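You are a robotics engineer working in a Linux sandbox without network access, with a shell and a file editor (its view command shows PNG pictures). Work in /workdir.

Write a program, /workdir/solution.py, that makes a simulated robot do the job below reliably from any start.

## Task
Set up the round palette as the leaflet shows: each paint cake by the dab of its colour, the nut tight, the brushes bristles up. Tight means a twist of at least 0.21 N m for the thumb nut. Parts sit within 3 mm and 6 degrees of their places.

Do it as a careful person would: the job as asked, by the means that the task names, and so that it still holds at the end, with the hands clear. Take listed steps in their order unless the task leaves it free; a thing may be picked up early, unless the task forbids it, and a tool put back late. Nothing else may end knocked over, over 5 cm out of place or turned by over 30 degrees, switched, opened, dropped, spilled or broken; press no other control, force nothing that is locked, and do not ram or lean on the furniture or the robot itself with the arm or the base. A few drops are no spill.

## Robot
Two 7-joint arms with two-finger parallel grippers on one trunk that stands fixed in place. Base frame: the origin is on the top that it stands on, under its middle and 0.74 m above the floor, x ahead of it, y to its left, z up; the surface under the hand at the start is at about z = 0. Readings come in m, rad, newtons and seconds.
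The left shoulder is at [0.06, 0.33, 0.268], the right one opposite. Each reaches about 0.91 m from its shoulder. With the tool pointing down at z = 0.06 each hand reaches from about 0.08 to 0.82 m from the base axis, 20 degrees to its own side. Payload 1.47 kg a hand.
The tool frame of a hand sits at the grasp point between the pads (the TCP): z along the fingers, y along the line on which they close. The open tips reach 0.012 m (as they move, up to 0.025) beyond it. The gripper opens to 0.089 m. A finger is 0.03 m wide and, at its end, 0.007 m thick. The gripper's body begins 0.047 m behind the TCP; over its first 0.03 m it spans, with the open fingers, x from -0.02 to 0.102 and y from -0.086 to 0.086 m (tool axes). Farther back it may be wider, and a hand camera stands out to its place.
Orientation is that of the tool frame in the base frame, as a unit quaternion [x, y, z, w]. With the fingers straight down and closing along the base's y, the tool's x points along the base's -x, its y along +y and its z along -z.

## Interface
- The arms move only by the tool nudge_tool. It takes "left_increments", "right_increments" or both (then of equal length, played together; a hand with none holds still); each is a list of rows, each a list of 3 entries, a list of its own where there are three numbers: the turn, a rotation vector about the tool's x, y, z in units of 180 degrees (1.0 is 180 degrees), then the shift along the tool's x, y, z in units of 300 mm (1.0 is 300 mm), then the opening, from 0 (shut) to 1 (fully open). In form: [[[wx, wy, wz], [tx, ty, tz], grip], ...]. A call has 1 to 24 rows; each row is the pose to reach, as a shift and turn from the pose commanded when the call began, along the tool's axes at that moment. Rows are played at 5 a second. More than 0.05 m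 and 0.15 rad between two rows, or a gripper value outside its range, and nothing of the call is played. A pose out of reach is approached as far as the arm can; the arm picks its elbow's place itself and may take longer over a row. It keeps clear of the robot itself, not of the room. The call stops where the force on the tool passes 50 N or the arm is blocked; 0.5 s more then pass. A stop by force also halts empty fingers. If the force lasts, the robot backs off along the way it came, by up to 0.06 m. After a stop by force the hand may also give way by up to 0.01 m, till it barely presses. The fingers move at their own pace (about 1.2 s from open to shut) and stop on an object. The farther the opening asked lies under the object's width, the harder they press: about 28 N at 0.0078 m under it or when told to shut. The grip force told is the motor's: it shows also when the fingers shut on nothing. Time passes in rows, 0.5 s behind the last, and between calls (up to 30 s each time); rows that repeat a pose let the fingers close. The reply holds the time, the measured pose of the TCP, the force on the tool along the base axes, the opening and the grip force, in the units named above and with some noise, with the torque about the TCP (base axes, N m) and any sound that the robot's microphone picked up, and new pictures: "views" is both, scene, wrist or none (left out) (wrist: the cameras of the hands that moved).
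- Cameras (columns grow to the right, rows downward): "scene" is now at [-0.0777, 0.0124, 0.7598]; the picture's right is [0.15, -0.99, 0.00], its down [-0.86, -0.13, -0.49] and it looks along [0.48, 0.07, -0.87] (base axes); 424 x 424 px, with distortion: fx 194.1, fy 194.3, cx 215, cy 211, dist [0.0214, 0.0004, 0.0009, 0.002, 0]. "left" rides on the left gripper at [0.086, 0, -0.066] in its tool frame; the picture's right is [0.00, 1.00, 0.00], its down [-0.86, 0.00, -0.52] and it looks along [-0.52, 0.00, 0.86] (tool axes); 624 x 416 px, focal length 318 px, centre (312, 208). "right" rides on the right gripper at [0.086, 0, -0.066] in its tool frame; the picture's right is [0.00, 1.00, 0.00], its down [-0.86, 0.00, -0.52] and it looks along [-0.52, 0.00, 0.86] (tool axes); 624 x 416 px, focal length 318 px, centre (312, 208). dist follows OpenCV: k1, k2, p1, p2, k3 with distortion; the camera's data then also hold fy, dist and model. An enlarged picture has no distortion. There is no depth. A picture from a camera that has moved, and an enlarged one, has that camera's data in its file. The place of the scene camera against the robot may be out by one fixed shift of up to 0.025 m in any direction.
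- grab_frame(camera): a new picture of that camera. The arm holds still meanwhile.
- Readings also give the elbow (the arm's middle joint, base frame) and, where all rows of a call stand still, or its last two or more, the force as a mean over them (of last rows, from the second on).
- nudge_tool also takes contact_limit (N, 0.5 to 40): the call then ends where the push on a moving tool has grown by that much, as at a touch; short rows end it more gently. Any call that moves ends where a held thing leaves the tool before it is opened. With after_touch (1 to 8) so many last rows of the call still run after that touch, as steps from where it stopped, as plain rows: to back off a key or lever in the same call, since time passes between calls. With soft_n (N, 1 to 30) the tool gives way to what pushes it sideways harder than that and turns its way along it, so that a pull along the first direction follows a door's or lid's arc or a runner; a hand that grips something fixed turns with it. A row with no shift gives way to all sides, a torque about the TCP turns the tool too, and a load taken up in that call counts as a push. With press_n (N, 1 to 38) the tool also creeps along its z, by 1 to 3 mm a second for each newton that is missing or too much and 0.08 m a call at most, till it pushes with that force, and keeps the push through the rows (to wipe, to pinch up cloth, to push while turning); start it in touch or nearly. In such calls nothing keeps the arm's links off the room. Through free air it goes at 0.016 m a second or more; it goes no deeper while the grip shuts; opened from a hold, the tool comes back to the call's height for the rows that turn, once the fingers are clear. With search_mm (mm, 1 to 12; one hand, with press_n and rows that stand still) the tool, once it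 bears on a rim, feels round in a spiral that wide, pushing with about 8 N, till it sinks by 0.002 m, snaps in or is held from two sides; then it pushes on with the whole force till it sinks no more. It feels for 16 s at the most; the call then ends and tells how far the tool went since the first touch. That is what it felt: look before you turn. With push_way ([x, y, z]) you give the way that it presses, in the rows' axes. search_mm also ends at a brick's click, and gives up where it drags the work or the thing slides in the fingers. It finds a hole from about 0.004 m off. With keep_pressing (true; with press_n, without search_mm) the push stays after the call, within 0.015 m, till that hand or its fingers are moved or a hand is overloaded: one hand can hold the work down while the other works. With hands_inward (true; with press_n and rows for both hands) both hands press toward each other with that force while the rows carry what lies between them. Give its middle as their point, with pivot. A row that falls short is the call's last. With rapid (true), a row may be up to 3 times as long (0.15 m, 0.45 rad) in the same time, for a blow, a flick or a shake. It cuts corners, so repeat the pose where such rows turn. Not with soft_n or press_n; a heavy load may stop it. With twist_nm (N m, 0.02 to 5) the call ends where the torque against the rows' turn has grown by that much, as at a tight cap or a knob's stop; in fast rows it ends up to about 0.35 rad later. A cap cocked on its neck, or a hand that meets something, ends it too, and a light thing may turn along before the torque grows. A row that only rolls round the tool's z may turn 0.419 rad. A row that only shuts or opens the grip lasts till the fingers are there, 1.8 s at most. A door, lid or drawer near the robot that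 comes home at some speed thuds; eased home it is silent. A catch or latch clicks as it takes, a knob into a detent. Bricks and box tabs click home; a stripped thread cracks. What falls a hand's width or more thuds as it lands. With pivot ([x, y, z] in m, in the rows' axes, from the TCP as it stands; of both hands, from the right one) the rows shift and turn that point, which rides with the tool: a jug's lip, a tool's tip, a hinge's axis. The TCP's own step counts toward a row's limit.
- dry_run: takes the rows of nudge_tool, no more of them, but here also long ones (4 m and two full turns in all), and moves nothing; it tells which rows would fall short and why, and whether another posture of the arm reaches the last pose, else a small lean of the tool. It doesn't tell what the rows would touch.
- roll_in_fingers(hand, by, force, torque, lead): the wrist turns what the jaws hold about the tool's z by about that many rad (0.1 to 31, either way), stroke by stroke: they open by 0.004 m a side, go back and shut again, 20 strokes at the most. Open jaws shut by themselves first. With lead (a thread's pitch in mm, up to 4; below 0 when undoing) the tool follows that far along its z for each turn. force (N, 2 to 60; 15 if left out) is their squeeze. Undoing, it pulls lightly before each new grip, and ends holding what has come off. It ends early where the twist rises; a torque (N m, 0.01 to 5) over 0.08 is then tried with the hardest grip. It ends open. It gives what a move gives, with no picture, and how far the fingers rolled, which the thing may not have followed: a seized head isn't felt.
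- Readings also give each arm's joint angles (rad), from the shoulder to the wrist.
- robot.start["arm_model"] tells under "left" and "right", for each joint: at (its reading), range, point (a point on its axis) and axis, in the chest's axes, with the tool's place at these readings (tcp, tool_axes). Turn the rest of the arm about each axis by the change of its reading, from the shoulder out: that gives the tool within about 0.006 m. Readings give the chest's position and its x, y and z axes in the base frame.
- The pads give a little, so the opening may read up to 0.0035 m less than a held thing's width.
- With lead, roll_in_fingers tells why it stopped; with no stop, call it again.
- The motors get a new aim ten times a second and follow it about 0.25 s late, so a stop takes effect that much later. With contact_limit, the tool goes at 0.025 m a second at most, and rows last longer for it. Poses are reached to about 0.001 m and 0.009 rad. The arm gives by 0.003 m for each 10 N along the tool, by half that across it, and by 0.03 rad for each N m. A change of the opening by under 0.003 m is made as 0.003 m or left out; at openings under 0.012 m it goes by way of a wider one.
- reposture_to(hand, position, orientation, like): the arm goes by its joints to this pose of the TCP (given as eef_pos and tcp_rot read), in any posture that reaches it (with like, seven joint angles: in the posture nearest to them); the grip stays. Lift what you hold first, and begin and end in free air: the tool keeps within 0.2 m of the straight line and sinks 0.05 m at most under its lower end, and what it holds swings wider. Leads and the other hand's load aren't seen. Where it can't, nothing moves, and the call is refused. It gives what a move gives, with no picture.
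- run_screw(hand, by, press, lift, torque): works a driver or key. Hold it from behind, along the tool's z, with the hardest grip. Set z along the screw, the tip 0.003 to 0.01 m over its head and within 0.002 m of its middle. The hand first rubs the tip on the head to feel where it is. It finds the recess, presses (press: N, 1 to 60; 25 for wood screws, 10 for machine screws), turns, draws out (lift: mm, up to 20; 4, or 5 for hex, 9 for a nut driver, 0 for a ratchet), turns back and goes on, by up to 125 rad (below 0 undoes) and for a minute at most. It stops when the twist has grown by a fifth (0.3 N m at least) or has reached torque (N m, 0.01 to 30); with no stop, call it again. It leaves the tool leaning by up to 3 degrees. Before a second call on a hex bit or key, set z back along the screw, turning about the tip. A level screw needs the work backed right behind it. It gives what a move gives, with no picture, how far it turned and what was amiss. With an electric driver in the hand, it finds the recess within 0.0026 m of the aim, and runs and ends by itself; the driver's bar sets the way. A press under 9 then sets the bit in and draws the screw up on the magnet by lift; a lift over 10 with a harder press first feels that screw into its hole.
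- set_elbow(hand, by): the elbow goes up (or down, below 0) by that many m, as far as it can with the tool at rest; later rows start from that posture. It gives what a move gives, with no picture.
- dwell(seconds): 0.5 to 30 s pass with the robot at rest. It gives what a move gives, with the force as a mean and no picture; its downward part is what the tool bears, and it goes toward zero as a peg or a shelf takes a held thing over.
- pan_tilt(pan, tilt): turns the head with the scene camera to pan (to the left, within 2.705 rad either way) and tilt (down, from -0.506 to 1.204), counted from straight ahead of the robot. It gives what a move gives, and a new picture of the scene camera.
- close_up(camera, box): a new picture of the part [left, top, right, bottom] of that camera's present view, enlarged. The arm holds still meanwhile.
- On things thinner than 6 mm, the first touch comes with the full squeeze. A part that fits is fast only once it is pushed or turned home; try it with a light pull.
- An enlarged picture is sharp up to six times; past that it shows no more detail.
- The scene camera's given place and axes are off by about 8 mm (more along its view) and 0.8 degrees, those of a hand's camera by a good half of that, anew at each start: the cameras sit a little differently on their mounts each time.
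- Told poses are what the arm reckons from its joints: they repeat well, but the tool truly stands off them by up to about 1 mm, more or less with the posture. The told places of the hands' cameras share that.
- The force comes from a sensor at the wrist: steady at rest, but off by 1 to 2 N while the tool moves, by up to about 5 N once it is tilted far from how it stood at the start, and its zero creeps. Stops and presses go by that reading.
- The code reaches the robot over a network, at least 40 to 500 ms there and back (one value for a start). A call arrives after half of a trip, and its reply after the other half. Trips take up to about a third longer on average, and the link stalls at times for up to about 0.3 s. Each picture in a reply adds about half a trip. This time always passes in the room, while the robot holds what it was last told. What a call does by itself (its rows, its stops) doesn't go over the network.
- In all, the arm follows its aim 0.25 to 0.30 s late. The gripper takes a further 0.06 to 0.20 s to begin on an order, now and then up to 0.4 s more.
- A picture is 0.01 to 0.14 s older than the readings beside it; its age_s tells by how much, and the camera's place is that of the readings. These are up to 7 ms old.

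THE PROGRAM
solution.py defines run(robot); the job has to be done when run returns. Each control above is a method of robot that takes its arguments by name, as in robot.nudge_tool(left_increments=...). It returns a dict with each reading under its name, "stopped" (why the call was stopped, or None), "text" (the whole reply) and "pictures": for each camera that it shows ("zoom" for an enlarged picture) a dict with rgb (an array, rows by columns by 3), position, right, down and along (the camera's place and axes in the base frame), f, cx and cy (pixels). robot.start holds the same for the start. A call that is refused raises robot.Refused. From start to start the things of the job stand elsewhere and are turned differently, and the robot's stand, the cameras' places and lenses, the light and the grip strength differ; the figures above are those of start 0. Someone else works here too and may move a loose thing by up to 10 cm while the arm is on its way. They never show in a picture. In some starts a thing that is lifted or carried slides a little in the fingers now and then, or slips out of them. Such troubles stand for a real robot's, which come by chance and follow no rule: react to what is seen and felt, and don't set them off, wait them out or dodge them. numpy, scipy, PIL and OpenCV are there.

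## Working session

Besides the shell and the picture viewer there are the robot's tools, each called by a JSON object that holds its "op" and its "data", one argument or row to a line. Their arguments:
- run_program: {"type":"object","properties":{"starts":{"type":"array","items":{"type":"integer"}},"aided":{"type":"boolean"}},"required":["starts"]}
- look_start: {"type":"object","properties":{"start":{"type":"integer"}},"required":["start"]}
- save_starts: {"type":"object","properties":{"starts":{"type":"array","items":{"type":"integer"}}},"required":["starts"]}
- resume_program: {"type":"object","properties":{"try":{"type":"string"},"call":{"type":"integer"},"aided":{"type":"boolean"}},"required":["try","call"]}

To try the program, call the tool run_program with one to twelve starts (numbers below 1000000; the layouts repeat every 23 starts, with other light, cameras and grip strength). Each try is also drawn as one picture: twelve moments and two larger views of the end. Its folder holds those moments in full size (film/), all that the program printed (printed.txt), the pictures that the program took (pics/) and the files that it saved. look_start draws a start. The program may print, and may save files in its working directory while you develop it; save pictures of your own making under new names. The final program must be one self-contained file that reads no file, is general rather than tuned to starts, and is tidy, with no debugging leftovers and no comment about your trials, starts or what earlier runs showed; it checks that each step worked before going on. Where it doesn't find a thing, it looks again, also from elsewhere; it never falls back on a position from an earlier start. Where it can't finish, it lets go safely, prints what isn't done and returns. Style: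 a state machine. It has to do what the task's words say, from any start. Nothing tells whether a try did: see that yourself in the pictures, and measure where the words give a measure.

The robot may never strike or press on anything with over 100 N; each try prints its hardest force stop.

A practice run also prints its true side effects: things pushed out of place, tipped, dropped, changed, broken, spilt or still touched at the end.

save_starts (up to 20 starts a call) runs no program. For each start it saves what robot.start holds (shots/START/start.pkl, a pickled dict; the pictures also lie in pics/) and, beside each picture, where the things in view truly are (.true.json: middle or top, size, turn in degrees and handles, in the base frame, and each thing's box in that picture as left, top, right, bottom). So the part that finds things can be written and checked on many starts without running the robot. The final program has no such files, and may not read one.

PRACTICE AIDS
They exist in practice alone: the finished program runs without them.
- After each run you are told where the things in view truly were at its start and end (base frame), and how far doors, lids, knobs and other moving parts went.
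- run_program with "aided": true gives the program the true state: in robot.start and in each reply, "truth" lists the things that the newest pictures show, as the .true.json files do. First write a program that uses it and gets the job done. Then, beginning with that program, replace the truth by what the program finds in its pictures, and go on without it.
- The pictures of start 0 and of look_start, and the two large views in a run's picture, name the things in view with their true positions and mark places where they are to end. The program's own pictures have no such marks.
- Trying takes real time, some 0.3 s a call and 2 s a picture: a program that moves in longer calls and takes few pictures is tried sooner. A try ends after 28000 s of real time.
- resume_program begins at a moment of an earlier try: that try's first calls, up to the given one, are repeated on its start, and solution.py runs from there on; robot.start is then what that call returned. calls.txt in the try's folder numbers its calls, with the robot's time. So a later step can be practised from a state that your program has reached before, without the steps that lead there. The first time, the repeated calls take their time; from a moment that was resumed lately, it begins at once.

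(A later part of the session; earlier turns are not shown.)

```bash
        costs = 1.5 * np.abs(pitches - pitch) + 2 * (scales - 1)
        if len(sides):
            costs += 6 * (1 - (unit(eyes - target) @ np.transpose(sides)).max(1))
        for view in earlier:
            costs += 2 * np.maximum(1 - norm(turn_of(inverse(view.tool) @ poses)) / 1.6, 0)
        blockers = np.vstack([arm.column, self.room.other(arm).balls(), MAST]) + [0, 0, 0, 0.015]
        sightlines = target + np.linspace(0.15, 1, 30)[:, None, None] * (eyes - target)
        solids = [solid for solid in self.room.uprights() if solid not in UNSURVEYED]
        costs += 3 * shadowed(target, eyes, blockers) + 3 * (nearest(solids, sightlines).min(0) < 0.008)
        self.room.travel_to_any(arm, poses, costs)
        return self.snap(arm)

    def screens(self, view, without=None):
        """What may hide something from the view, besides the robot."""
        arm = view.arm
        load = [solid_of(arm.load.kind, view.tool @ arm.hold)] if arm.load else []
        return self.room.uprights(without) + self.room.wells() + load

    # -- the table and the dish ---------------------------------------------------------------

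    def spot_dish(self, views):
        """Places the dish where the latest view that shows it has it. Returns whether one does."""
        pose = next((pose for pose in map(find_dish, reversed(views)) if pose is not None), None)
        if pose is not None:
            self.room.place_dish(pose)
        return pose is not None

    def chart(self, views):
        """Charts the mat and the fixtures behind it. Returns the map of the table."""
        room = self.room
        points, seen, bare = chart_mat(views, room.dish[:3, 3] * [1, 0, 0])
        room.fixtures = backdrop(points, bare, room.dish)
        room.mat = cv2.convexHull(points[bare][:, :2].astype(np.float32))
        return points, seen, bare

    def calibrate(self, arm):
        """Fits the camera's error on its mount to views of the dish. Returns the widest of them."""
        room = self.room
        for _ in range(3):
            arm.camera_error, views = np.eye(4), []
            for distance, pitch in CALIBRATION_VIEWS:
                views.append(self.look_at(arm, room.dish[:3, 3] + DISH_FLOOR * UP, distance, pitch, views))
            if self.spot_dish(views):
                rough = fit(views, dish_outline, room.dish, ON_A_LEVEL, 0.012, calibrate=True)
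                found = fit(views, dish_outline, rough.pose, ON_A_LEVEL, 0.003, calibrate=True)
                if found.support > 0.7:
                    room.place_dish(levelled(found.pose, 0))
                    return views[0]
        raise Setback(f"the {arm.side} camera's views of the dish do not agree")

    def sight_dish(self, view):
        """The dish's pose by a view, if that shows it about where it stood."""
        solids = self.screens(view)
        found = fit([view], dish_outline, self.room.dish, ON_A_LEVEL, 0.004, solids)
        dabs = apply(found.pose, SPOKES * DAB_RING + DAB_LEVEL * UP)
        gaps = np.array([colour_gap(colour, name) for colour, name in zip(view.colours(dabs), DAB_ORDER)])
        gaps = gaps[view.shows(dabs, solids)]
        if len(gaps) < 2 or np.median(gaps) > 0.3 or found.support < 0.6:
            return None
        return levelled(found.pose, 0)

    def follow_dish(self, view):
        """Corrects the dish's pose by a view. Returns whether that shows it where it stood."""
        pose = self.sight_dish(view)
        if pose is not None:
            self.room.place_dish(pose)
        return pose is not None

    def view_dish(self, arm, pitch=LOOKING_DOWN, earlier=(), sides=()):
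        """A view of the dish, by which its pose is corrected; it is sought if it has moved."""
        views = list(earlier)
        for distance in (0.27, 0.42, 0.42):
            view = self.look_at(arm, self.room.dish[:3, 3] + 0.04 * UP, distance, pitch, views, sides)
            if self.follow_dish(view) or self.spot_dish([view]) and self.follow_dish(view):
                return view
            views.append(view)
        raise Setback("the dish is not to be seen")

    def seat_of(self, view, part, slot):
        """The part's pose in the dish's frame if the view shows it in that slot, else None."""
        kind, dish, solids = slot.kind, self.room.dish, self.room.solids(part)
        found = fit([view], outline_of(kind), dish @ slot.pose,
                    IN_A_HOLE if kind is BRUSH else ON_A_LEVEL, 0.003, solids)
        seat = inverse(dish) @ found.pose
        seated = (found.support + kind.mirror > 0.6 and found.shown > 0.3 and slot.holds(seat)
                  and (kind is SLEEVE or colour_of(view, kind, found.pose, solids)[0] == slot.colour))
        return seat if seated else None

    # -- the load -----------------------------------------------------------------------------

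    def measure_hold(self, view, side_view=None):
        """Finds how the load sits in the fingers, from the hand's own view and one from aside."""
        arm, kind, best = view.arm, view.arm.load.kind, None
        views = [view.between_fingers()] + ([side_view] if side_view else [])
        slack = IN_HAND_UNTURNED if kind is BRUSH and not side_view else IN_HAND
        for slide in SLIDES:
            found = fit(views, outline_of(kind), view.tool @ slide @ arm.hold, slack, 0.003, axes=view.tool)
            if best is None or found.support > best.support + 0.06:
                best = found
            if best.support > 0.82:
                break
        if best.support + kind.mirror < 0.6:
            raise Setback(f"the {arm.load} is not to be made out in the fingers")
        arm.hold = inverse(view.tool) @ best.pose

    def view_from_aside(self, arm):
        """A view of the load's lower end by the other hand, if that can get there."""
        held = arm.pose @ arm.hold
        target = held[:3, 3] - held[:3, 2] * arm.load.kind.height / 2
        try:
            view = self.look_at(self.room.other(arm), target, 0.25, -0.15,
                                sides=np.outer([1, -1], arm.pose[:3, 1]))
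        except NoWay:
            view = None
        self.room.make_way_for(arm)
        return view

    # -- the loose parts ----------------------------------------------------------------------

    def recall(self, views, part):
        """What is left of a part's last sighting after these views."""
        if not part.merit:
            return None
        filling = balls_of(part.kind, part.pose)[:, :3]
        clear = [view for view in views if view.shows(filling, self.room.uprights(part)).mean() > 0.9]
        if not clear:
            return Sighting(part.pose, part.colour, min(part.merit, 0.8))
        again = distinct(part.kind, [inspect(view, part.kind, part.pose) for view in clear])
        return next((sighting for sighting in again if sighting.colour == part.colour), None)

    def notice(self, views, reach, centre=None):
        """Updates the loose parts by what the views show near centre, or near their middles."""
        room = self.room
        for kind in KINDS:
            loose = [part for part in room.loose() if part.kind is kind]
            upset = {part.colour for part in loose if part.upset}
            rests = [part.rest for part in room.parts if part.rest and kind is not BRUSH]
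            found = distinct(kind, [
                sighting for view in views if loose
                for sighting in sightings(view, kind, view.middle if centre is None else centre, reach)
                if room.is_on_mat(sighting.pose[:3, 3]) and nearest(rests, sighting.pose[:3, 3]) > 0])
            for colour in dict.fromkeys(part.colour for part in loose):
                alike = [part for part in loose if part.colour == colour]
                recalled = [self.recall(views, part) for part in alike]
                if colour in upset:
                    for part, sighting in zip(alike, recalled):
                        room.note(part, sighting)
                else:
                    pool = [sighting for sighting in found if sighting.colour == colour] + recalled
                    for part, sighting in allotment(alike, distinct(kind, pool)[:len(alike)]):
                        room.note(part, sighting)

    def seek(self, view, part, tried):
        """Looks closely at the patches of a lost part's colour in a view, until it is found.

        tried lists the places that have been looked at in vain.
        """
        room = self.room
        known = room.uprights()
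        alike = room.fixtures + [solid_of(other.kind, other.pose, 0.002) for other in room.parts if other.merit
                                 and colour_gap(COLOURS[other.colour], part.colour) < 0.5]
        wide = redraw(view, part.colour, known, alike)
        hints = [hint for hint in patches(wide, part.kind) if room.mat_margin(hint) > -0.02
                 and all(norm(hint - place) > 0.02 for place in tried)][:6]
        guesses = [locate([view], [wide], part, hint, known) for hint in hints]
        for guess in distinct(part.kind, [guess for guess in guesses if guess.merit > 0.45])[:3]:
            hint, close = hints[guesses.index(guess)], []
            tried.append(hint)
            middle = view.on_level(view.pixels(guess.pose[:3, 3]), HINT_LEVEL)
            for _ in range(3):
                close.append(self.look_at(view.arm, middle, 0.2, 0.15, close))
            redrawn = [redraw(each, part.colour, known, alike) for each in close]
            found = locate([view, *close], [wide, *redrawn], part, hint, known)
            if found.merit > 0.65:
                part.upset = True
                room.note(part, found)
                return


def allotment(parts, found):
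    """Pairs each of these like parts with the sighting that is nearest to it, or with None."""
    gaps = [[1.0 if part.pose is None else norm(part.pose[:3, 3] - sighting.pose[:3, 3])
             for sighting in found] for part in parts]
    chosen = dict(zip(*linear_sum_assignment(np.reshape(gaps, (len(parts), len(found))))))
    return [(part, found[chosen[row]] if row in chosen else None) for row, part in enumerate(parts)]


E
python3 - <<'E'
import sys; sys.path[:0]=['/workdir/dev']
from sub import sub
sub('src/p6a_find.py','''@dataclass
class Sighting:''','''@dataclass(eq=False)
class Sighting:''')
sub('src/p3_room.py','''    def loose(self):''','''    def note(self, part, sighting):
        """Takes down where a loose part was seen, or with None that it was missed."""
        part.merit = sighting.merit if sighting else 0.0
        if sighting:
            part.pose = sighting.pose
            if part.kind is BRUSH and not part.upset:
                part.rest = rest_under(part.pose)
            self.clutter = [solid for solid in self.clutter if solid.distance(part.pose[:3, 3]) > 0]

    def loose(self):''')
sub('src/p3_room.py','''    def is_on_mat(self, point, margin=0.0):
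        """Whether the point lies over the mat, and beside the dish and the fixtures."""
        return (cv2.pointPolygonTest(self.mat, point[:2].tolist(), True) > margin
''','''    def mat_margin(self, point):
        """How far the point lies within the mat's outline."""
        return cv2.pointPolygonTest(self.mat, point[:2].tolist(), True)

    def is_on_mat(self, point, margin=0.0):
        """Whether the point lies over the mat, and beside the dish and the fixtures."""
        return (self.mat_margin(point) > margin
''')
s=open('src/p8_grip.py').read()
s=s[:s.index('def spins(kind)')]+'''def fitting_holds(kind):
    """The holds in which a part can be put into its slot, with their costs; cheapest first."""
    return [(grip.cost, hold_for(kind, grip)) for grip in sorted(kind.grips, key=lambda grip: grip.cost)]


def spare_holds(kind):
    """Holds from all round, with their costs, for a part that has to be turned or freed first."""
    tip, middle = fingertip(2 * kind.radius), np.mean(kind.span)
    levels = np.linspace(-0.06, 0.04, 6) if kind is BRUSH else [middle]
    holds = [(0.01 / depth + 100 * abs(aside) + 20 * abs(level),
              frame((aside, 0, tip - depth), (0, pitch, 0)) @ frame(-level * UP))
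             for pitch in round_trip(16) for level in levels for depth in (0.008, 0.0045)
             for aside in ((0,) if kind is BRUSH else (0, 0.008, -0.008))]
    return sorted(holds, key=lambda pair: pair[0])


def spins(kind, either_way_up=False):
    """Turns that leave a part as it is."""
    turns = yawed(round_trip(4 if kind.square else 18))
    return np.concatenate([turns, turns @ OVERTURNED]) if either_way_up and kind.reversible else turns


def lift_for(kind, pose):
    """How far a part at pose has to rise before it may be carried."""
    balls = balls_of(kind, pose)
    return max(CRUISE - (balls[:, 2] - balls[:, 3]).min(), 0.04)


def pick_ways(room, part, arm, hold):
    """The ways to take a part from where it lies, so that it sits in the fingers at hold."""
    kind, pose = part.kind, part.pose
    if lean(pose @ (OVERTURNED if pose[2, 2] < 0 else np.eye(4))) > 0.1 and not kind.square:
        pose = matched(kind, pose, lying(0, bearing_of(pose)))
    tools = pose @ spins(kind, True) @ inverse(hold)
    skew = 0.45 if kind.square or abs(pose[2, 2]) > 0.75 else 0.1
    tools = tools[(np.abs(tools[:, 2, 1]) < skew) & (tools[:, 2, 2] < -0.6)]
    return room.descents(arm, tools, lift_for(kind, pose), 2 * kind.radius + FINGER_PLAY, part)


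def place_ways(room, part, slot, arm, hold):
    """The ways to bring a part that sits in the fingers at hold to its slot."""
    tools = room.dish @ slot.pose @ spins(part.kind, True) @ inverse(hold)
    return room.descents(arm, tools[tools[:, 2, 2] < 0], slot.rise, 2 * part.kind.radius + RELEASE_PLAY, part)


def lay_ways(room, part, arm, hold):
    """The ways to lay a part that sits in the fingers at hold on a free spot, upright if it can be."""
    kind, spots = part.kind, room.free_spots(arm, part)
    opening = 2 * kind.radius + RELEASE_PLAY
    choices = [(0, resting(kind)[::3])] if kind is not BRUSH else []
    choices += [(5, lying(kind.radius, round_trip(6)))] if not kind.square else []
    for cost, poses in choices:
        tools = (poses[:, None] @ spins(kind, True) @ inverse(hold)).reshape(-1, 4, 4)
        fingers = carried(tools, finger_balls(opening))
        falls = np.maximum((fingers[..., 3] - fingers[..., 2]).max(1), 0)
        usable = (np.abs(tools[:, 2, 1]) < 0.1) & (tools[:, 2, 2] < -0.45) & (falls < 0.008)
        if usable.any():
            tools = moved(tools[usable], spots[:, None] + falls[usable, None] * UP).reshape(-1, 4, 4)
            ways = room.descents(arm, tools, CRUISE, opening, part)
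            for way in ways:
                way.cost += cost + 300 * falls[usable].min()
            if ways:
                return ways
    return []


def choose_grip(room, part, holds, ways_on, habit):
    """The best (arm, hold, ways to pick) for which ways_on(arm, hold) knows how to go on, or None."""
    best, best_cost = None, np.inf
    for hold_cost, hold in holds:
        for arm in room.arms:
            cost = hold_cost + 0.3 * (arm is not habit)
            picks = pick_ways(room, part, arm, hold) if cost < best_cost else []
            onward = ways_on(arm, hold) if picks and cost + picks[0].cost < best_cost else []
            if onward and cost + picks[0].cost + onward[0].cost < best_cost:
                best, best_cost = (arm, hold, picks), cost + picks[0].cost + onward[0].cost
    return best


'''
s=s.replace('''    if lean(pose @ (OVERTURNED if pose[2, 2] < 0 else np.eye(4))) > 0.1 and not kind.square:
''','''    if abs(pose[2, 2]) < 0.995 and not kind.square:
''')
open('src/p8_grip.py','w').write(s)
E
cat > src/p9_job.py <<'E'
# ---------------------------------------------------------------------------------------------
# The job
# ---------------------------------------------------------------------------------------------

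SURVEY_SPOTS = np.array([(0.32, 0, 0), (0.55, 0.1, 0), (0.12, 0.1, 0),
                         (0.3, 0.38, 0), (0.55, 0.5, 0), (0.2, 0.68, 0)])       # on the left side
SLIM_OPENING = 0.012
NEARBY = 0.14               # how far from its last place a part is looked for first
GUARD_N, INSERT_N, PULL_N = 5, 8, 3
MISSES = 4                  # setbacks with a part in the hand, after which it is gripped anew
PATIENCE = 20               # setbacks without progress, after which the job is given up
REVIEWS = 3


class State(Enum):
    SURVEY = auto()
    CHOOSE = auto()
    SEARCH = auto()
    APPROACH = auto()
    GRASP = auto()
    CARRY = auto()
    ALIGN = auto()
    INSERT = auto()
    TIGHTEN = auto()
    RELEASE = auto()
    VERIFY = auto()
    SET_DOWN = auto()
    RECOVER = auto()
    REVIEW = auto()
    FINISH = auto()
    DONE = auto()


class Job:
    """The state machine. Each state is the method of its name, which returns the next state."""

    def __init__(self, robot):
        link = Link(robot)
        self.room = Room([Arm(link, side) for side in ("left", "right")])
        self.eyes = Eyes(link, self.room)
        self.slots = leaflet_slots()
        self.room.parts = [Part(slot.kind, slot.colour) for slot in self.slots if not slot.screwed]
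        self.arm = self.room.arms[0]    # the arm at work
        self.slot = self.part = None    # the step in hand
        self.surveyed = False
        self.progress = 0               # the most slots that have been filled so far
        self.setbacks = 0               # since the last progress
        self.misses = 0                 # setbacks since the part was gripped
        self.reviews = 0

    def run(self):
        state = State.SURVEY
        while state is not State.DONE:
            state = self.step(state)

    def step(self, state):
        try:
            return getattr(self, state.name.lower())()
        except Setback as setback:
            print(f"{state.name.lower()}: {setback}")
            return State.RECOVER

    # -- helpers ------------------------------------------------------------------------------

    def tool_for(self, pose):
        """The tool pose, nearest to the present one, that has the part at pose."""
        arm = self.arm
        return matched(self.part.kind, pose, arm.aim @ arm.hold) @ inverse(arm.hold)

    def over_seat(self, height):
        return self.tool_for(self.room.dish @ self.slot.pose @ frame(height * UP))

    def gap_to_seat(self):
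        return (self.arm.pose @ self.arm.hold)[2, 3] - self.slot.pose[2, 3]

    def move(self, goal, **options):
        """A straight move that nothing should stop."""
        stopped = self.arm.glide(goal, **options)
        if stopped:
            raise Setback(f"the {self.arm.side} hand was stopped: {stopped}")

    def tour(self, arm, spots, distance):
        """Views of those of the spots that the arm can get over, one by one."""
        self.arm, views = arm, []
        arm.set_opening(SLIM_OPENING)
        for spot in spots:
            earlier = [view for view in views if norm(view.middle - spot) < 0.1]
            with suppress(NoWay):
                views.append(self.eyes.look_at(arm, spot, distance, earlier=earlier))
                yield views[-1]

    def sweep(self, arm):
        return self.tour(arm, SURVEY_SPOTS * [1, arm.outward, 1], 0.48)

    def search_views(self):
        """Views round the part's last place, then of the dish, then all over the table."""
        room = self.room
        for pose in (self.part.pose, room.dish):
            if pose is not None:
                spot = pose[:3, 3] * [1, 1, 0]
                arm = min(room.arms, key=lambda arm: norm(arm.shoulder - spot) - 0.1 * (arm is self.arm))
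                yield from self.tour(arm, [spot, spot], 0.36)
        for arm in (self.arm, room.other(self.arm)):
            yield from self.sweep(arm)

    def sight_part(self):
        """Looks at the part under the open hand. Returns the tool pose that grips it."""
        part, expected = self.part, self.part.pose[:3, 3]
        self.eyes.notice([self.eyes.snap(self.arm)], NEARBY, expected)
        if not part.merit or norm(part.pose[:3, 3] - expected) > 0.015:
            raise Setback(f"the {part} is not where it was")
        return self.tool_for(part.pose)

    def line_up_with_holes(self, view):
        """Lays the brush's slot through its holes in the two plates, as these sit now."""
        hole = PLATE_HOLES[norm(PLATE_HOLES[:, :2] - self.slot.pose[:2, 3]).argmin()]
        lower, upper = (slot for slot in self.slots if slot.kind is PLATE)
        seat = self.eyes.seat_of(view, upper.part, upper)
        if seat is not None:
            upper.part.seat = seat
        bottom, top = (apply(slot.part.seat, hole[None])[0] for slot in (lower, upper))
        axis = unit(top - bottom)
        self.slot.pose = aligned(frame(bottom + axis * (BRUSH.height - PLATE.height) / 2), axis)

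    def check_load(self):
        if not self.arm.is_gripping():
            raise Setback(f"the {self.part} has left the fingers")

    def lower(self):
        """Lowers the part in its slot until it touches."""
        axis = (self.room.dish @ self.slot.pose)[:3, 2]
        self.arm.glide(moved(self.arm.aim, -axis * (self.gap_to_seat() + 0.006)),
                       stride=0.01, contact_limit=INSERT_N)

    def is_home(self):
        """Whether the part is far enough in to be let go; the nut has to stand a light pull."""
        self.check_load()
        gap = self.gap_to_seat()
        if self.part.kind is not NUT or gap > NUT.drop:
            return gap <= self.part.kind.drop
        self.arm.press_down(GUARD_N)
        if self.arm.rise(0.004, stride=0.0015, contact_limit=PULL_N) and self.gap_to_seat() < gap + 0.001:
            return True
        self.lower()
        return False

    def let_go(self):
        """Opens the fingers just enough; the part stays where it is."""
        arm, part = self.arm, self.part
        part.pose = arm.pose @ arm.hold
        arm.set_opening(2 * part.kind.radius + RELEASE_PLAY)
        arm.load = None

    def put_down(self):
        """Lowers the load until it touches whatever is below, and lets go."""
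        self.arm.rise(-self.arm.lowest() - 0.003, stride=0.02, contact_limit=GUARD_N)
        self.let_go()
        self.part.lose()

    def back_off(self):
        """Gets the hand up into free air; a load that is gone or stuck is given up."""
        arm = self.arm
        if arm.load and (not arm.is_gripping() or arm.rise(0.015, stride=0.005, contact_limit=INSERT_N)):
            self.let_go()
            self.part.lose()
        if not arm.load and arm.is_gripping():
            arm.set_opening(arm.opening + RELEASE_PLAY)
        if arm.lowest() < CRUISE + BRUSH.height:
            arm.rise(max(CRUISE - arm.lowest(), 0.02), stride=0.02, contact_limit=2 * INSERT_N)

    def enter(self, slot, seat):
        """Notes that the part sits in that slot, at seat."""
        self.part.seat, slot.part = seat, self.part
        self.room.place_dish(self.room.dish)
        self.room.shunned, self.misses = [], 0
        filled = sum(slot.part is not None for slot in self.slots)
        if filled > self.progress:
            self.progress, self.setbacks = filled, 0

    def strike(self, part):
        """Notes that a part is not in its place after all."""
        part.lose()
        for slot in self.slots:
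            if slot.part is part:
                slot.part = None

    # -- states -------------------------------------------------------------------------------

    def survey(self):
        """Charts the table, calibrates both cameras on the dish and finds the parts."""
        room, eyes = self.room, self.eyes
        arms = sorted(room.arms, key=lambda arm: arm.outward * arm.pose[1, 3])
        views = [view for arm in arms for view in self.sweep(arm)]
        if not eyes.spot_dish(views):
            raise Setback("the dish is not to be seen")
        eyes.chart(views)
        for self.arm in reversed(arms):
            views.append(eyes.calibrate(self.arm))
        table = eyes.chart(views)
        eyes.notice(views, 0.4)
        room.clutter = clutter(*table, room.solids())
        self.surveyed = True
        return State.CHOOSE

    def choose(self):
        """Takes up the leaflet's next step."""
        self.slot = next((slot for slot in self.slots if slot.part is None), None)
        if self.slot is None:
            return State.REVIEW
        if self.slot.screwed:
            self.part = self.slots[self.slots.index(self.slot) - 1].part
            return State.TIGHTEN
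        self.part = min(filter(self.slot.is_for, self.room.loose()),
                        key=lambda part: (part.merit > 0, part.attempts))
        return State.APPROACH if self.part.merit else State.SEARCH

    def search(self):
        """Looks for a part that is lost; it may turn out to sit in its place."""
        part, tried = self.part, []
        for view in self.search_views():
            self.eyes.notice([view], 0.4)
            if not part.merit:
                with suppress(NoWay):
                    self.eyes.seek(view, part, tried)
            if part.merit:
                seat = inverse(self.room.dish) @ part.pose
                for slot in self.slots:
                    if slot.part is None and part.seat is None and slot.is_for(part) and slot.holds(seat):
                        self.enter(slot, matched(part.kind, seat, slot.pose))
                return State.CHOOSE
        raise Setback(f"the {part} is not to be found")

    def approach(self):
        """Brings an open hand over the part and looks whether it is still there."""
        room, part, kind = self.room, self.part, self.part.kind
        part.attempts += 1
        choice = (choose_grip(room, part, fitting_holds(kind), partial(place_ways, room, part, self.slot), self.arm)
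                  or choose_grip(room, part, spare_holds(kind), partial(lay_ways, room, part), self.arm))
        if choice is None:
            part.lose()
            raise Setback(f"no hand can take the {part}")
        self.arm, self.arm.hold, picks = choice
        room.make_way_for(self.arm)
        self.arm.set_opening(2 * kind.radius + FINGER_PLAY)
        room.travel_by_any(self.arm, picks)
        self.move(moved(self.sight_part(), min(lift_for(kind, part.pose), 0.05) * UP))
        return State.GRASP

    def grasp(self):
        """Goes down to the part, grips it and lifts it."""
        arm, part, width = self.arm, self.part, 2 * self.part.kind.radius
        goal = self.sight_part()
        self.room.shun(arm, goal)
        if self.room.finger_room(goal[None], arm.opening, part)[0] < 0.001:
            raise Setback(f"there is no room for the fingers at the {part}")
        if norm(goal[:2, 3] - arm.aim[:2, 3]) > 0.001:
            self.move(moved(goal, (arm.aim[2, 3] - goal[2, 3]) * UP))
        stopped = arm.glide(goal, contact_limit=GUARD_N) and arm.pose[2, 3] > goal[2, 3] + 0.002
        if not stopped:
            arm.set_opening(width - SQUEEZE)
        if stopped or not arm.is_gripping() or arm.opening > width + 0.003:
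            part.lose()
            raise Setback(f"the fingers have not got the {part}")
        arm.load, self.misses = part, 0
        self.move(moved(goal, lift_for(part.kind, part.pose) * UP), stride=0.02)
        self.check_load()
        return State.CARRY

    def carry(self):
        """Takes the part over its slot. A hand with a brush cannot see the dish from there."""
        arm, part = self.arm, self.part
        if part.kind is BRUSH or self.misses:
            view = self.eyes.view_dish(arm)
            self.eyes.measure_hold(view)
            if part.kind is BRUSH:
                self.line_up_with_holes(view)
        ways = place_ways(self.room, part, self.slot, arm, arm.hold)
        if not ways:
            return State.SET_DOWN
        self.room.travel_by_any(arm, ways)
        self.check_load()
        return State.ALIGN

    def align(self):
        """Measures the part in the fingers against the dish, from high up and from just above."""
        arm, eyes, kind = self.arm, self.eyes, self.part.kind
        side_view = eyes.view_from_aside(arm) if kind is BRUSH else None
        view = eyes.snap(arm)
        eyes.measure_hold(view, side_view)
        if kind is BRUSH:
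            unmoved = side_view is None or eyes.sight_dish(side_view) is not None
        else:
            unmoved = eyes.follow_dish(view)
        if not unmoved and not self.misses:
            raise Setback("the dish is not where it was")
        if not self.room.descents(arm, self.over_seat(0)[None], self.slot.rise,
                                  2 * kind.radius + RELEASE_PLAY, self.part):
            raise Setback(f"as the {self.part} sits in the fingers, they have no room")
        self.move(self.over_seat(self.slot.mouth + 0.012), stride=0.02, contact_limit=INSERT_N)
        if kind is not BRUSH:
            view = eyes.snap(arm)
            eyes.measure_hold(view)
            eyes.follow_dish(view)
        return State.INSERT

    def insert(self):
        """Lowers the part until it touches; if that is too early, presses and feels for the hole."""
        arm, part = self.arm, self.part
        self.move(self.over_seat(self.slot.mouth + 0.005), stride=0.01, contact_limit=INSERT_N)
        self.lower()
        feel = {"search_mm": 4}
        aids = {BRUSH: [{}, {}, {}], NUT: [feel]}.get(part.kind, [{}, {}, feel, {}])
        while not self.is_home():
            gap = self.gap_to_seat()
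            if not aids:
                self.room.shun(arm, self.over_seat(0))
                raise Setback(f"the {part} stopped {gap * 1000:.1f} mm over its seat")
            arm.press_down(INSERT_N, **aids.pop(0))
            if part.kind.drop < self.gap_to_seat() < gap - 0.003:
                self.lower()
        if self.gap_to_seat() < -0.004:
            raise Setback(f"the {part} has met nothing at its seat")
        return State.RELEASE

    def tighten(self):
        """Grips the nut from straight above and screws it down until it takes the twist."""
        room, nut, hold = self.room, self.part, hold_for(NUT, NUT.grips[0])
        if self.misses:
            self.eyes.view_dish(self.arm)
        if not place_ways(room, nut, self.slot, self.arm, hold):
            self.arm = room.other(self.arm)
        arm, arm.hold = self.arm, hold
        room.make_way_for(arm)
        arm.set_opening(2 * NUT.radius + RELEASE_PLAY)
        room.travel_by_any(arm, place_ways(room, nut, self.slot, arm, hold))
        if not self.eyes.follow_dish(self.eyes.snap(arm)) and not self.misses:
            raise Setback("the dish is not where it was")
        for _ in range(6):
            self.move(self.over_seat(max(nut.seat[2, 3] - self.slot.pose[2, 3], 0)), contact_limit=GUARD_N)
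            stopped = arm.roll(20, force=15, torque=TIGHTENING_NM, lead=THREAD_PITCH_MM)["stopped"]
            nut.seat[2, 3] = self.slot.pose[2, 3] + self.gap_to_seat()
            if stopped and "torque" in stopped and self.gap_to_seat() < SEAT_SHIFT:
                return State.RELEASE
        self.strike(nut)
        raise Setback("the nut does not get tight")

    def release(self):
        self.let_go()
        self.part.pose = self.room.dish @ self.slot.pose
        self.move(self.over_seat(self.slot.rise), stride=0.02)
        return State.VERIFY

    def verify(self):
        """Looks whether the part sits in its slot, from other sides if need be."""
        eyes, part, slot = self.eyes, self.part, self.slot
        views = [] if part.kind is BRUSH else [eyes.snap(self.arm)]
        seat = eyes.seat_of(views[0], part, slot) if views and eyes.follow_dish(views[0]) else None
        outward = unit(self.room.dish[:3, :3] @ slot.pose[:3, 3] * [1, 1, 0])
        while seat is None and len(views) < 3:
            views.append(eyes.view_dish(self.arm, 0.15, views, [unit(outward + UP)]))
            seat = eyes.seat_of(views[-1], part, slot)
        if seat is None:
            self.strike(part)
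            raise Setback(f"the {part} does not sit in its place")
        self.enter(slot, seat)
        return State.CHOOSE

    def set_down(self):
        """Lays the load on a free spot, so that it can be gripped anew."""
        self.room.travel_by_any(self.arm, lay_ways(self.room, self.part, self.arm, self.arm.hold))
        self.put_down()
        return State.RECOVER

    def recover(self):
        """Gets the hand clear after a setback and decides where to go on."""
        self.setbacks += 1
        self.misses += 1
        if self.setbacks > PATIENCE:
            return State.FINISH
        self.back_off()
        if not self.surveyed:
            return State.SURVEY
        if self.arm.load:
            return State.CARRY if self.misses < MISSES else State.SET_DOWN
        return State.CHOOSE

    def review(self):
        """Looks whether the cakes and brushes, which nothing fastens, are all still in place."""
        if self.reviews == REVIEWS:
            return State.FINISH
        self.reviews += 1
        self.arm.set_opening(SLIM_OPENING)
        doubtful, views = [slot for slot in self.slots if slot.kind in (CAKE, BRUSH)], []
        while doubtful and len(views) < 5:
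            outward = unit(self.room.dish[:3, :3] @ doubtful[0].pose[:3, 3] * [1, 1, 0])
            views.append(self.eyes.view_dish(self.arm, 0.15, views, [unit(outward + UP)] if views else []))
            doubtful = [slot for slot in doubtful if self.eyes.seat_of(views[-1], slot.part, slot) is None]
        for slot in doubtful:
            print(f"review: the {slot} does not sit in its place")
            self.strike(slot.part)
        return State.CHOOSE if doubtful else State.FINISH

    def finish(self):
        """Lets go, takes the hands clear and tells what is not done."""
        try:
            if self.arm.load:
                self.put_down()
            self.back_off()
            for arm in (self.arm, self.room.other(self.arm)):
                self.room.park(arm)
        except Setback as setback:
            print(f"finish: {setback}")
        missing = [f"{slot} (tight)" if slot.screwed else str(slot) for slot in self.slots if slot.part is None]
        print("not in place: " + ", ".join(missing) if missing else "the palette is set up")
        return State.DONE


def run(robot):
    Job(robot).run()
E
python3 - <<'E'
import sys; sys.path[:0]=['/workdir/dev']
from sub import sub
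sub('src/p1_base.py','from copy import copy\n','from contextlib import suppress\nfrom copy import copy\n')
sub('src/p1_base.py','''NUT = Kind("thumb nut", ("brass",), 0.0135, 0.018, 0.0015, (''','''NUT = Kind("thumb nut", ("brass",), 0.0135, 0.018, 0.004, (''')
E
bash dev/build.sh dev/hook.py; python3 -m pyflakes solution.py 2>&1 | head; python3 -c "import solution"
```

```text
python3.13: No module named pyflakes
```

```bash
cd /workdir; ls; wc -l src/*.py; cat dev/opt.txt; cat dev/hook.py
```

```text
__pycache__
dev
pics
runs
shots
solution.py
src
start0
   362 src/p1_base.py
   244 src/p2_arm.py
   258 src/p3_room.py
   137 src/p4_view.py
   211 src/p5_fit.py
   190 src/p6a_find.py
    86 src/p6b_seek.py
   222 src/p7_eyes.py
    95 src/p8_grip.py
   419 src/p9_job.py
  2224 total
dict(setbacks=4)


# ---- development hooks (not part of the final program)
import pickle as _pk, time as _tm, os as _os
_OPT = dict(resume=None, stop_after=None)
try: _OPT.update(eval(open('/workdir/dev/opt.txt').read()))
except FileNotFoundError: pass
class _Rec:
    def __init__(s, robot):
        s.r = robot; s.start = robot.start; s.Refused = robot.Refused; s.n = 0; s.f = open('log.pkl', 'wb'); s.t = robot.start.get('time_s', 0)
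        s.put('start', s.slim(robot.start))
    def slim(s, r):
        r = dict(r)
        if r.get('pictures'): r['pictures'] = {k: {**v, 'rgb': None} for k, v in r['pictures'].items()}
        return r
    def put(s, *a): _pk.dump(a, s.f); s.f.flush()
    def __getattr__(s, name):
        def call(**kw):
            s.n += 1
            try: r = getattr(s.r, name)(**kw)
            except s.r.Refused as e:
                s.put('refused', s.n, name, kw, str(e)); raise
            s.t = r.get('time_s', s.t)
            s.put('call', s.n, name, kw, s.slim(r)); return r
        return call
def _freeze(job):
    link = job.eyes.link; robot = link.robot; pics = link.readings.pop('pictures', None); link.robot = None
    class P(_pk.Pickler):
        def persistent_id(s, o):
            if isinstance(o, Kind): return ('kind', KINDS.index(o))
            if isinstance(o, Solid) and o in UNSURVEYED: return ('uns', UNSURVEYED.index(o))
            if isinstance(o, type) and globals().get(o.__name__) is o and o.__module__ == __name__: return ('cls', o.__name__)
    import io; b = io.BytesIO(); P(b).dump(job); link.robot = robot
    return b.getvalue()
def _thaw(data, robot):
    import io
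    class U(_pk.Unpickler):
        def persistent_load(s, p): return KINDS[p[1]] if p[0] == 'kind' else UNSURVEYED[p[1]] if p[0] == 'uns' else globals()[p[1]]
    job = U(io.BytesIO(data)).load(); job.eyes.link.robot = robot
    return job
def _read(path):
    out = []
    with open(path + '/log.pkl', 'rb') as f:
        try:
            while True: out.append(_pk.load(f))
        except EOFError: return out
def run(robot):
    rec = _Rec(robot); state = State.SURVEY
    if _OPT['resume']:
        path, n = _OPT['resume']
        e = [e for e in _read(path) if e[0] == 'state' and e[1] == n][0]
        job = _thaw(e[3], rec); state = State[e[2]]; rec.n = n
    else: job = Job(rec)
    t0 = _tm.time()
    while state is not State.DONE:
        rec.put('state', rec.n, state.name, _freeze(job), str(job.slot), rec.t, _tm.time() - t0)
        if _OPT['stop_after'] is not None and sum(s.part is not None for s in job.slots) >= _OPT['stop_after'] and job.surveyed: break
        if job.setbacks >= _OPT.get('setbacks', 5): print('DEV STOP'); break
        state = job.step(state)
    print('calls', rec.n, 'sim', round(rec.t), 'real', round(_tm.time() - t0), 'cpu', round(_tm.process_time()))
```

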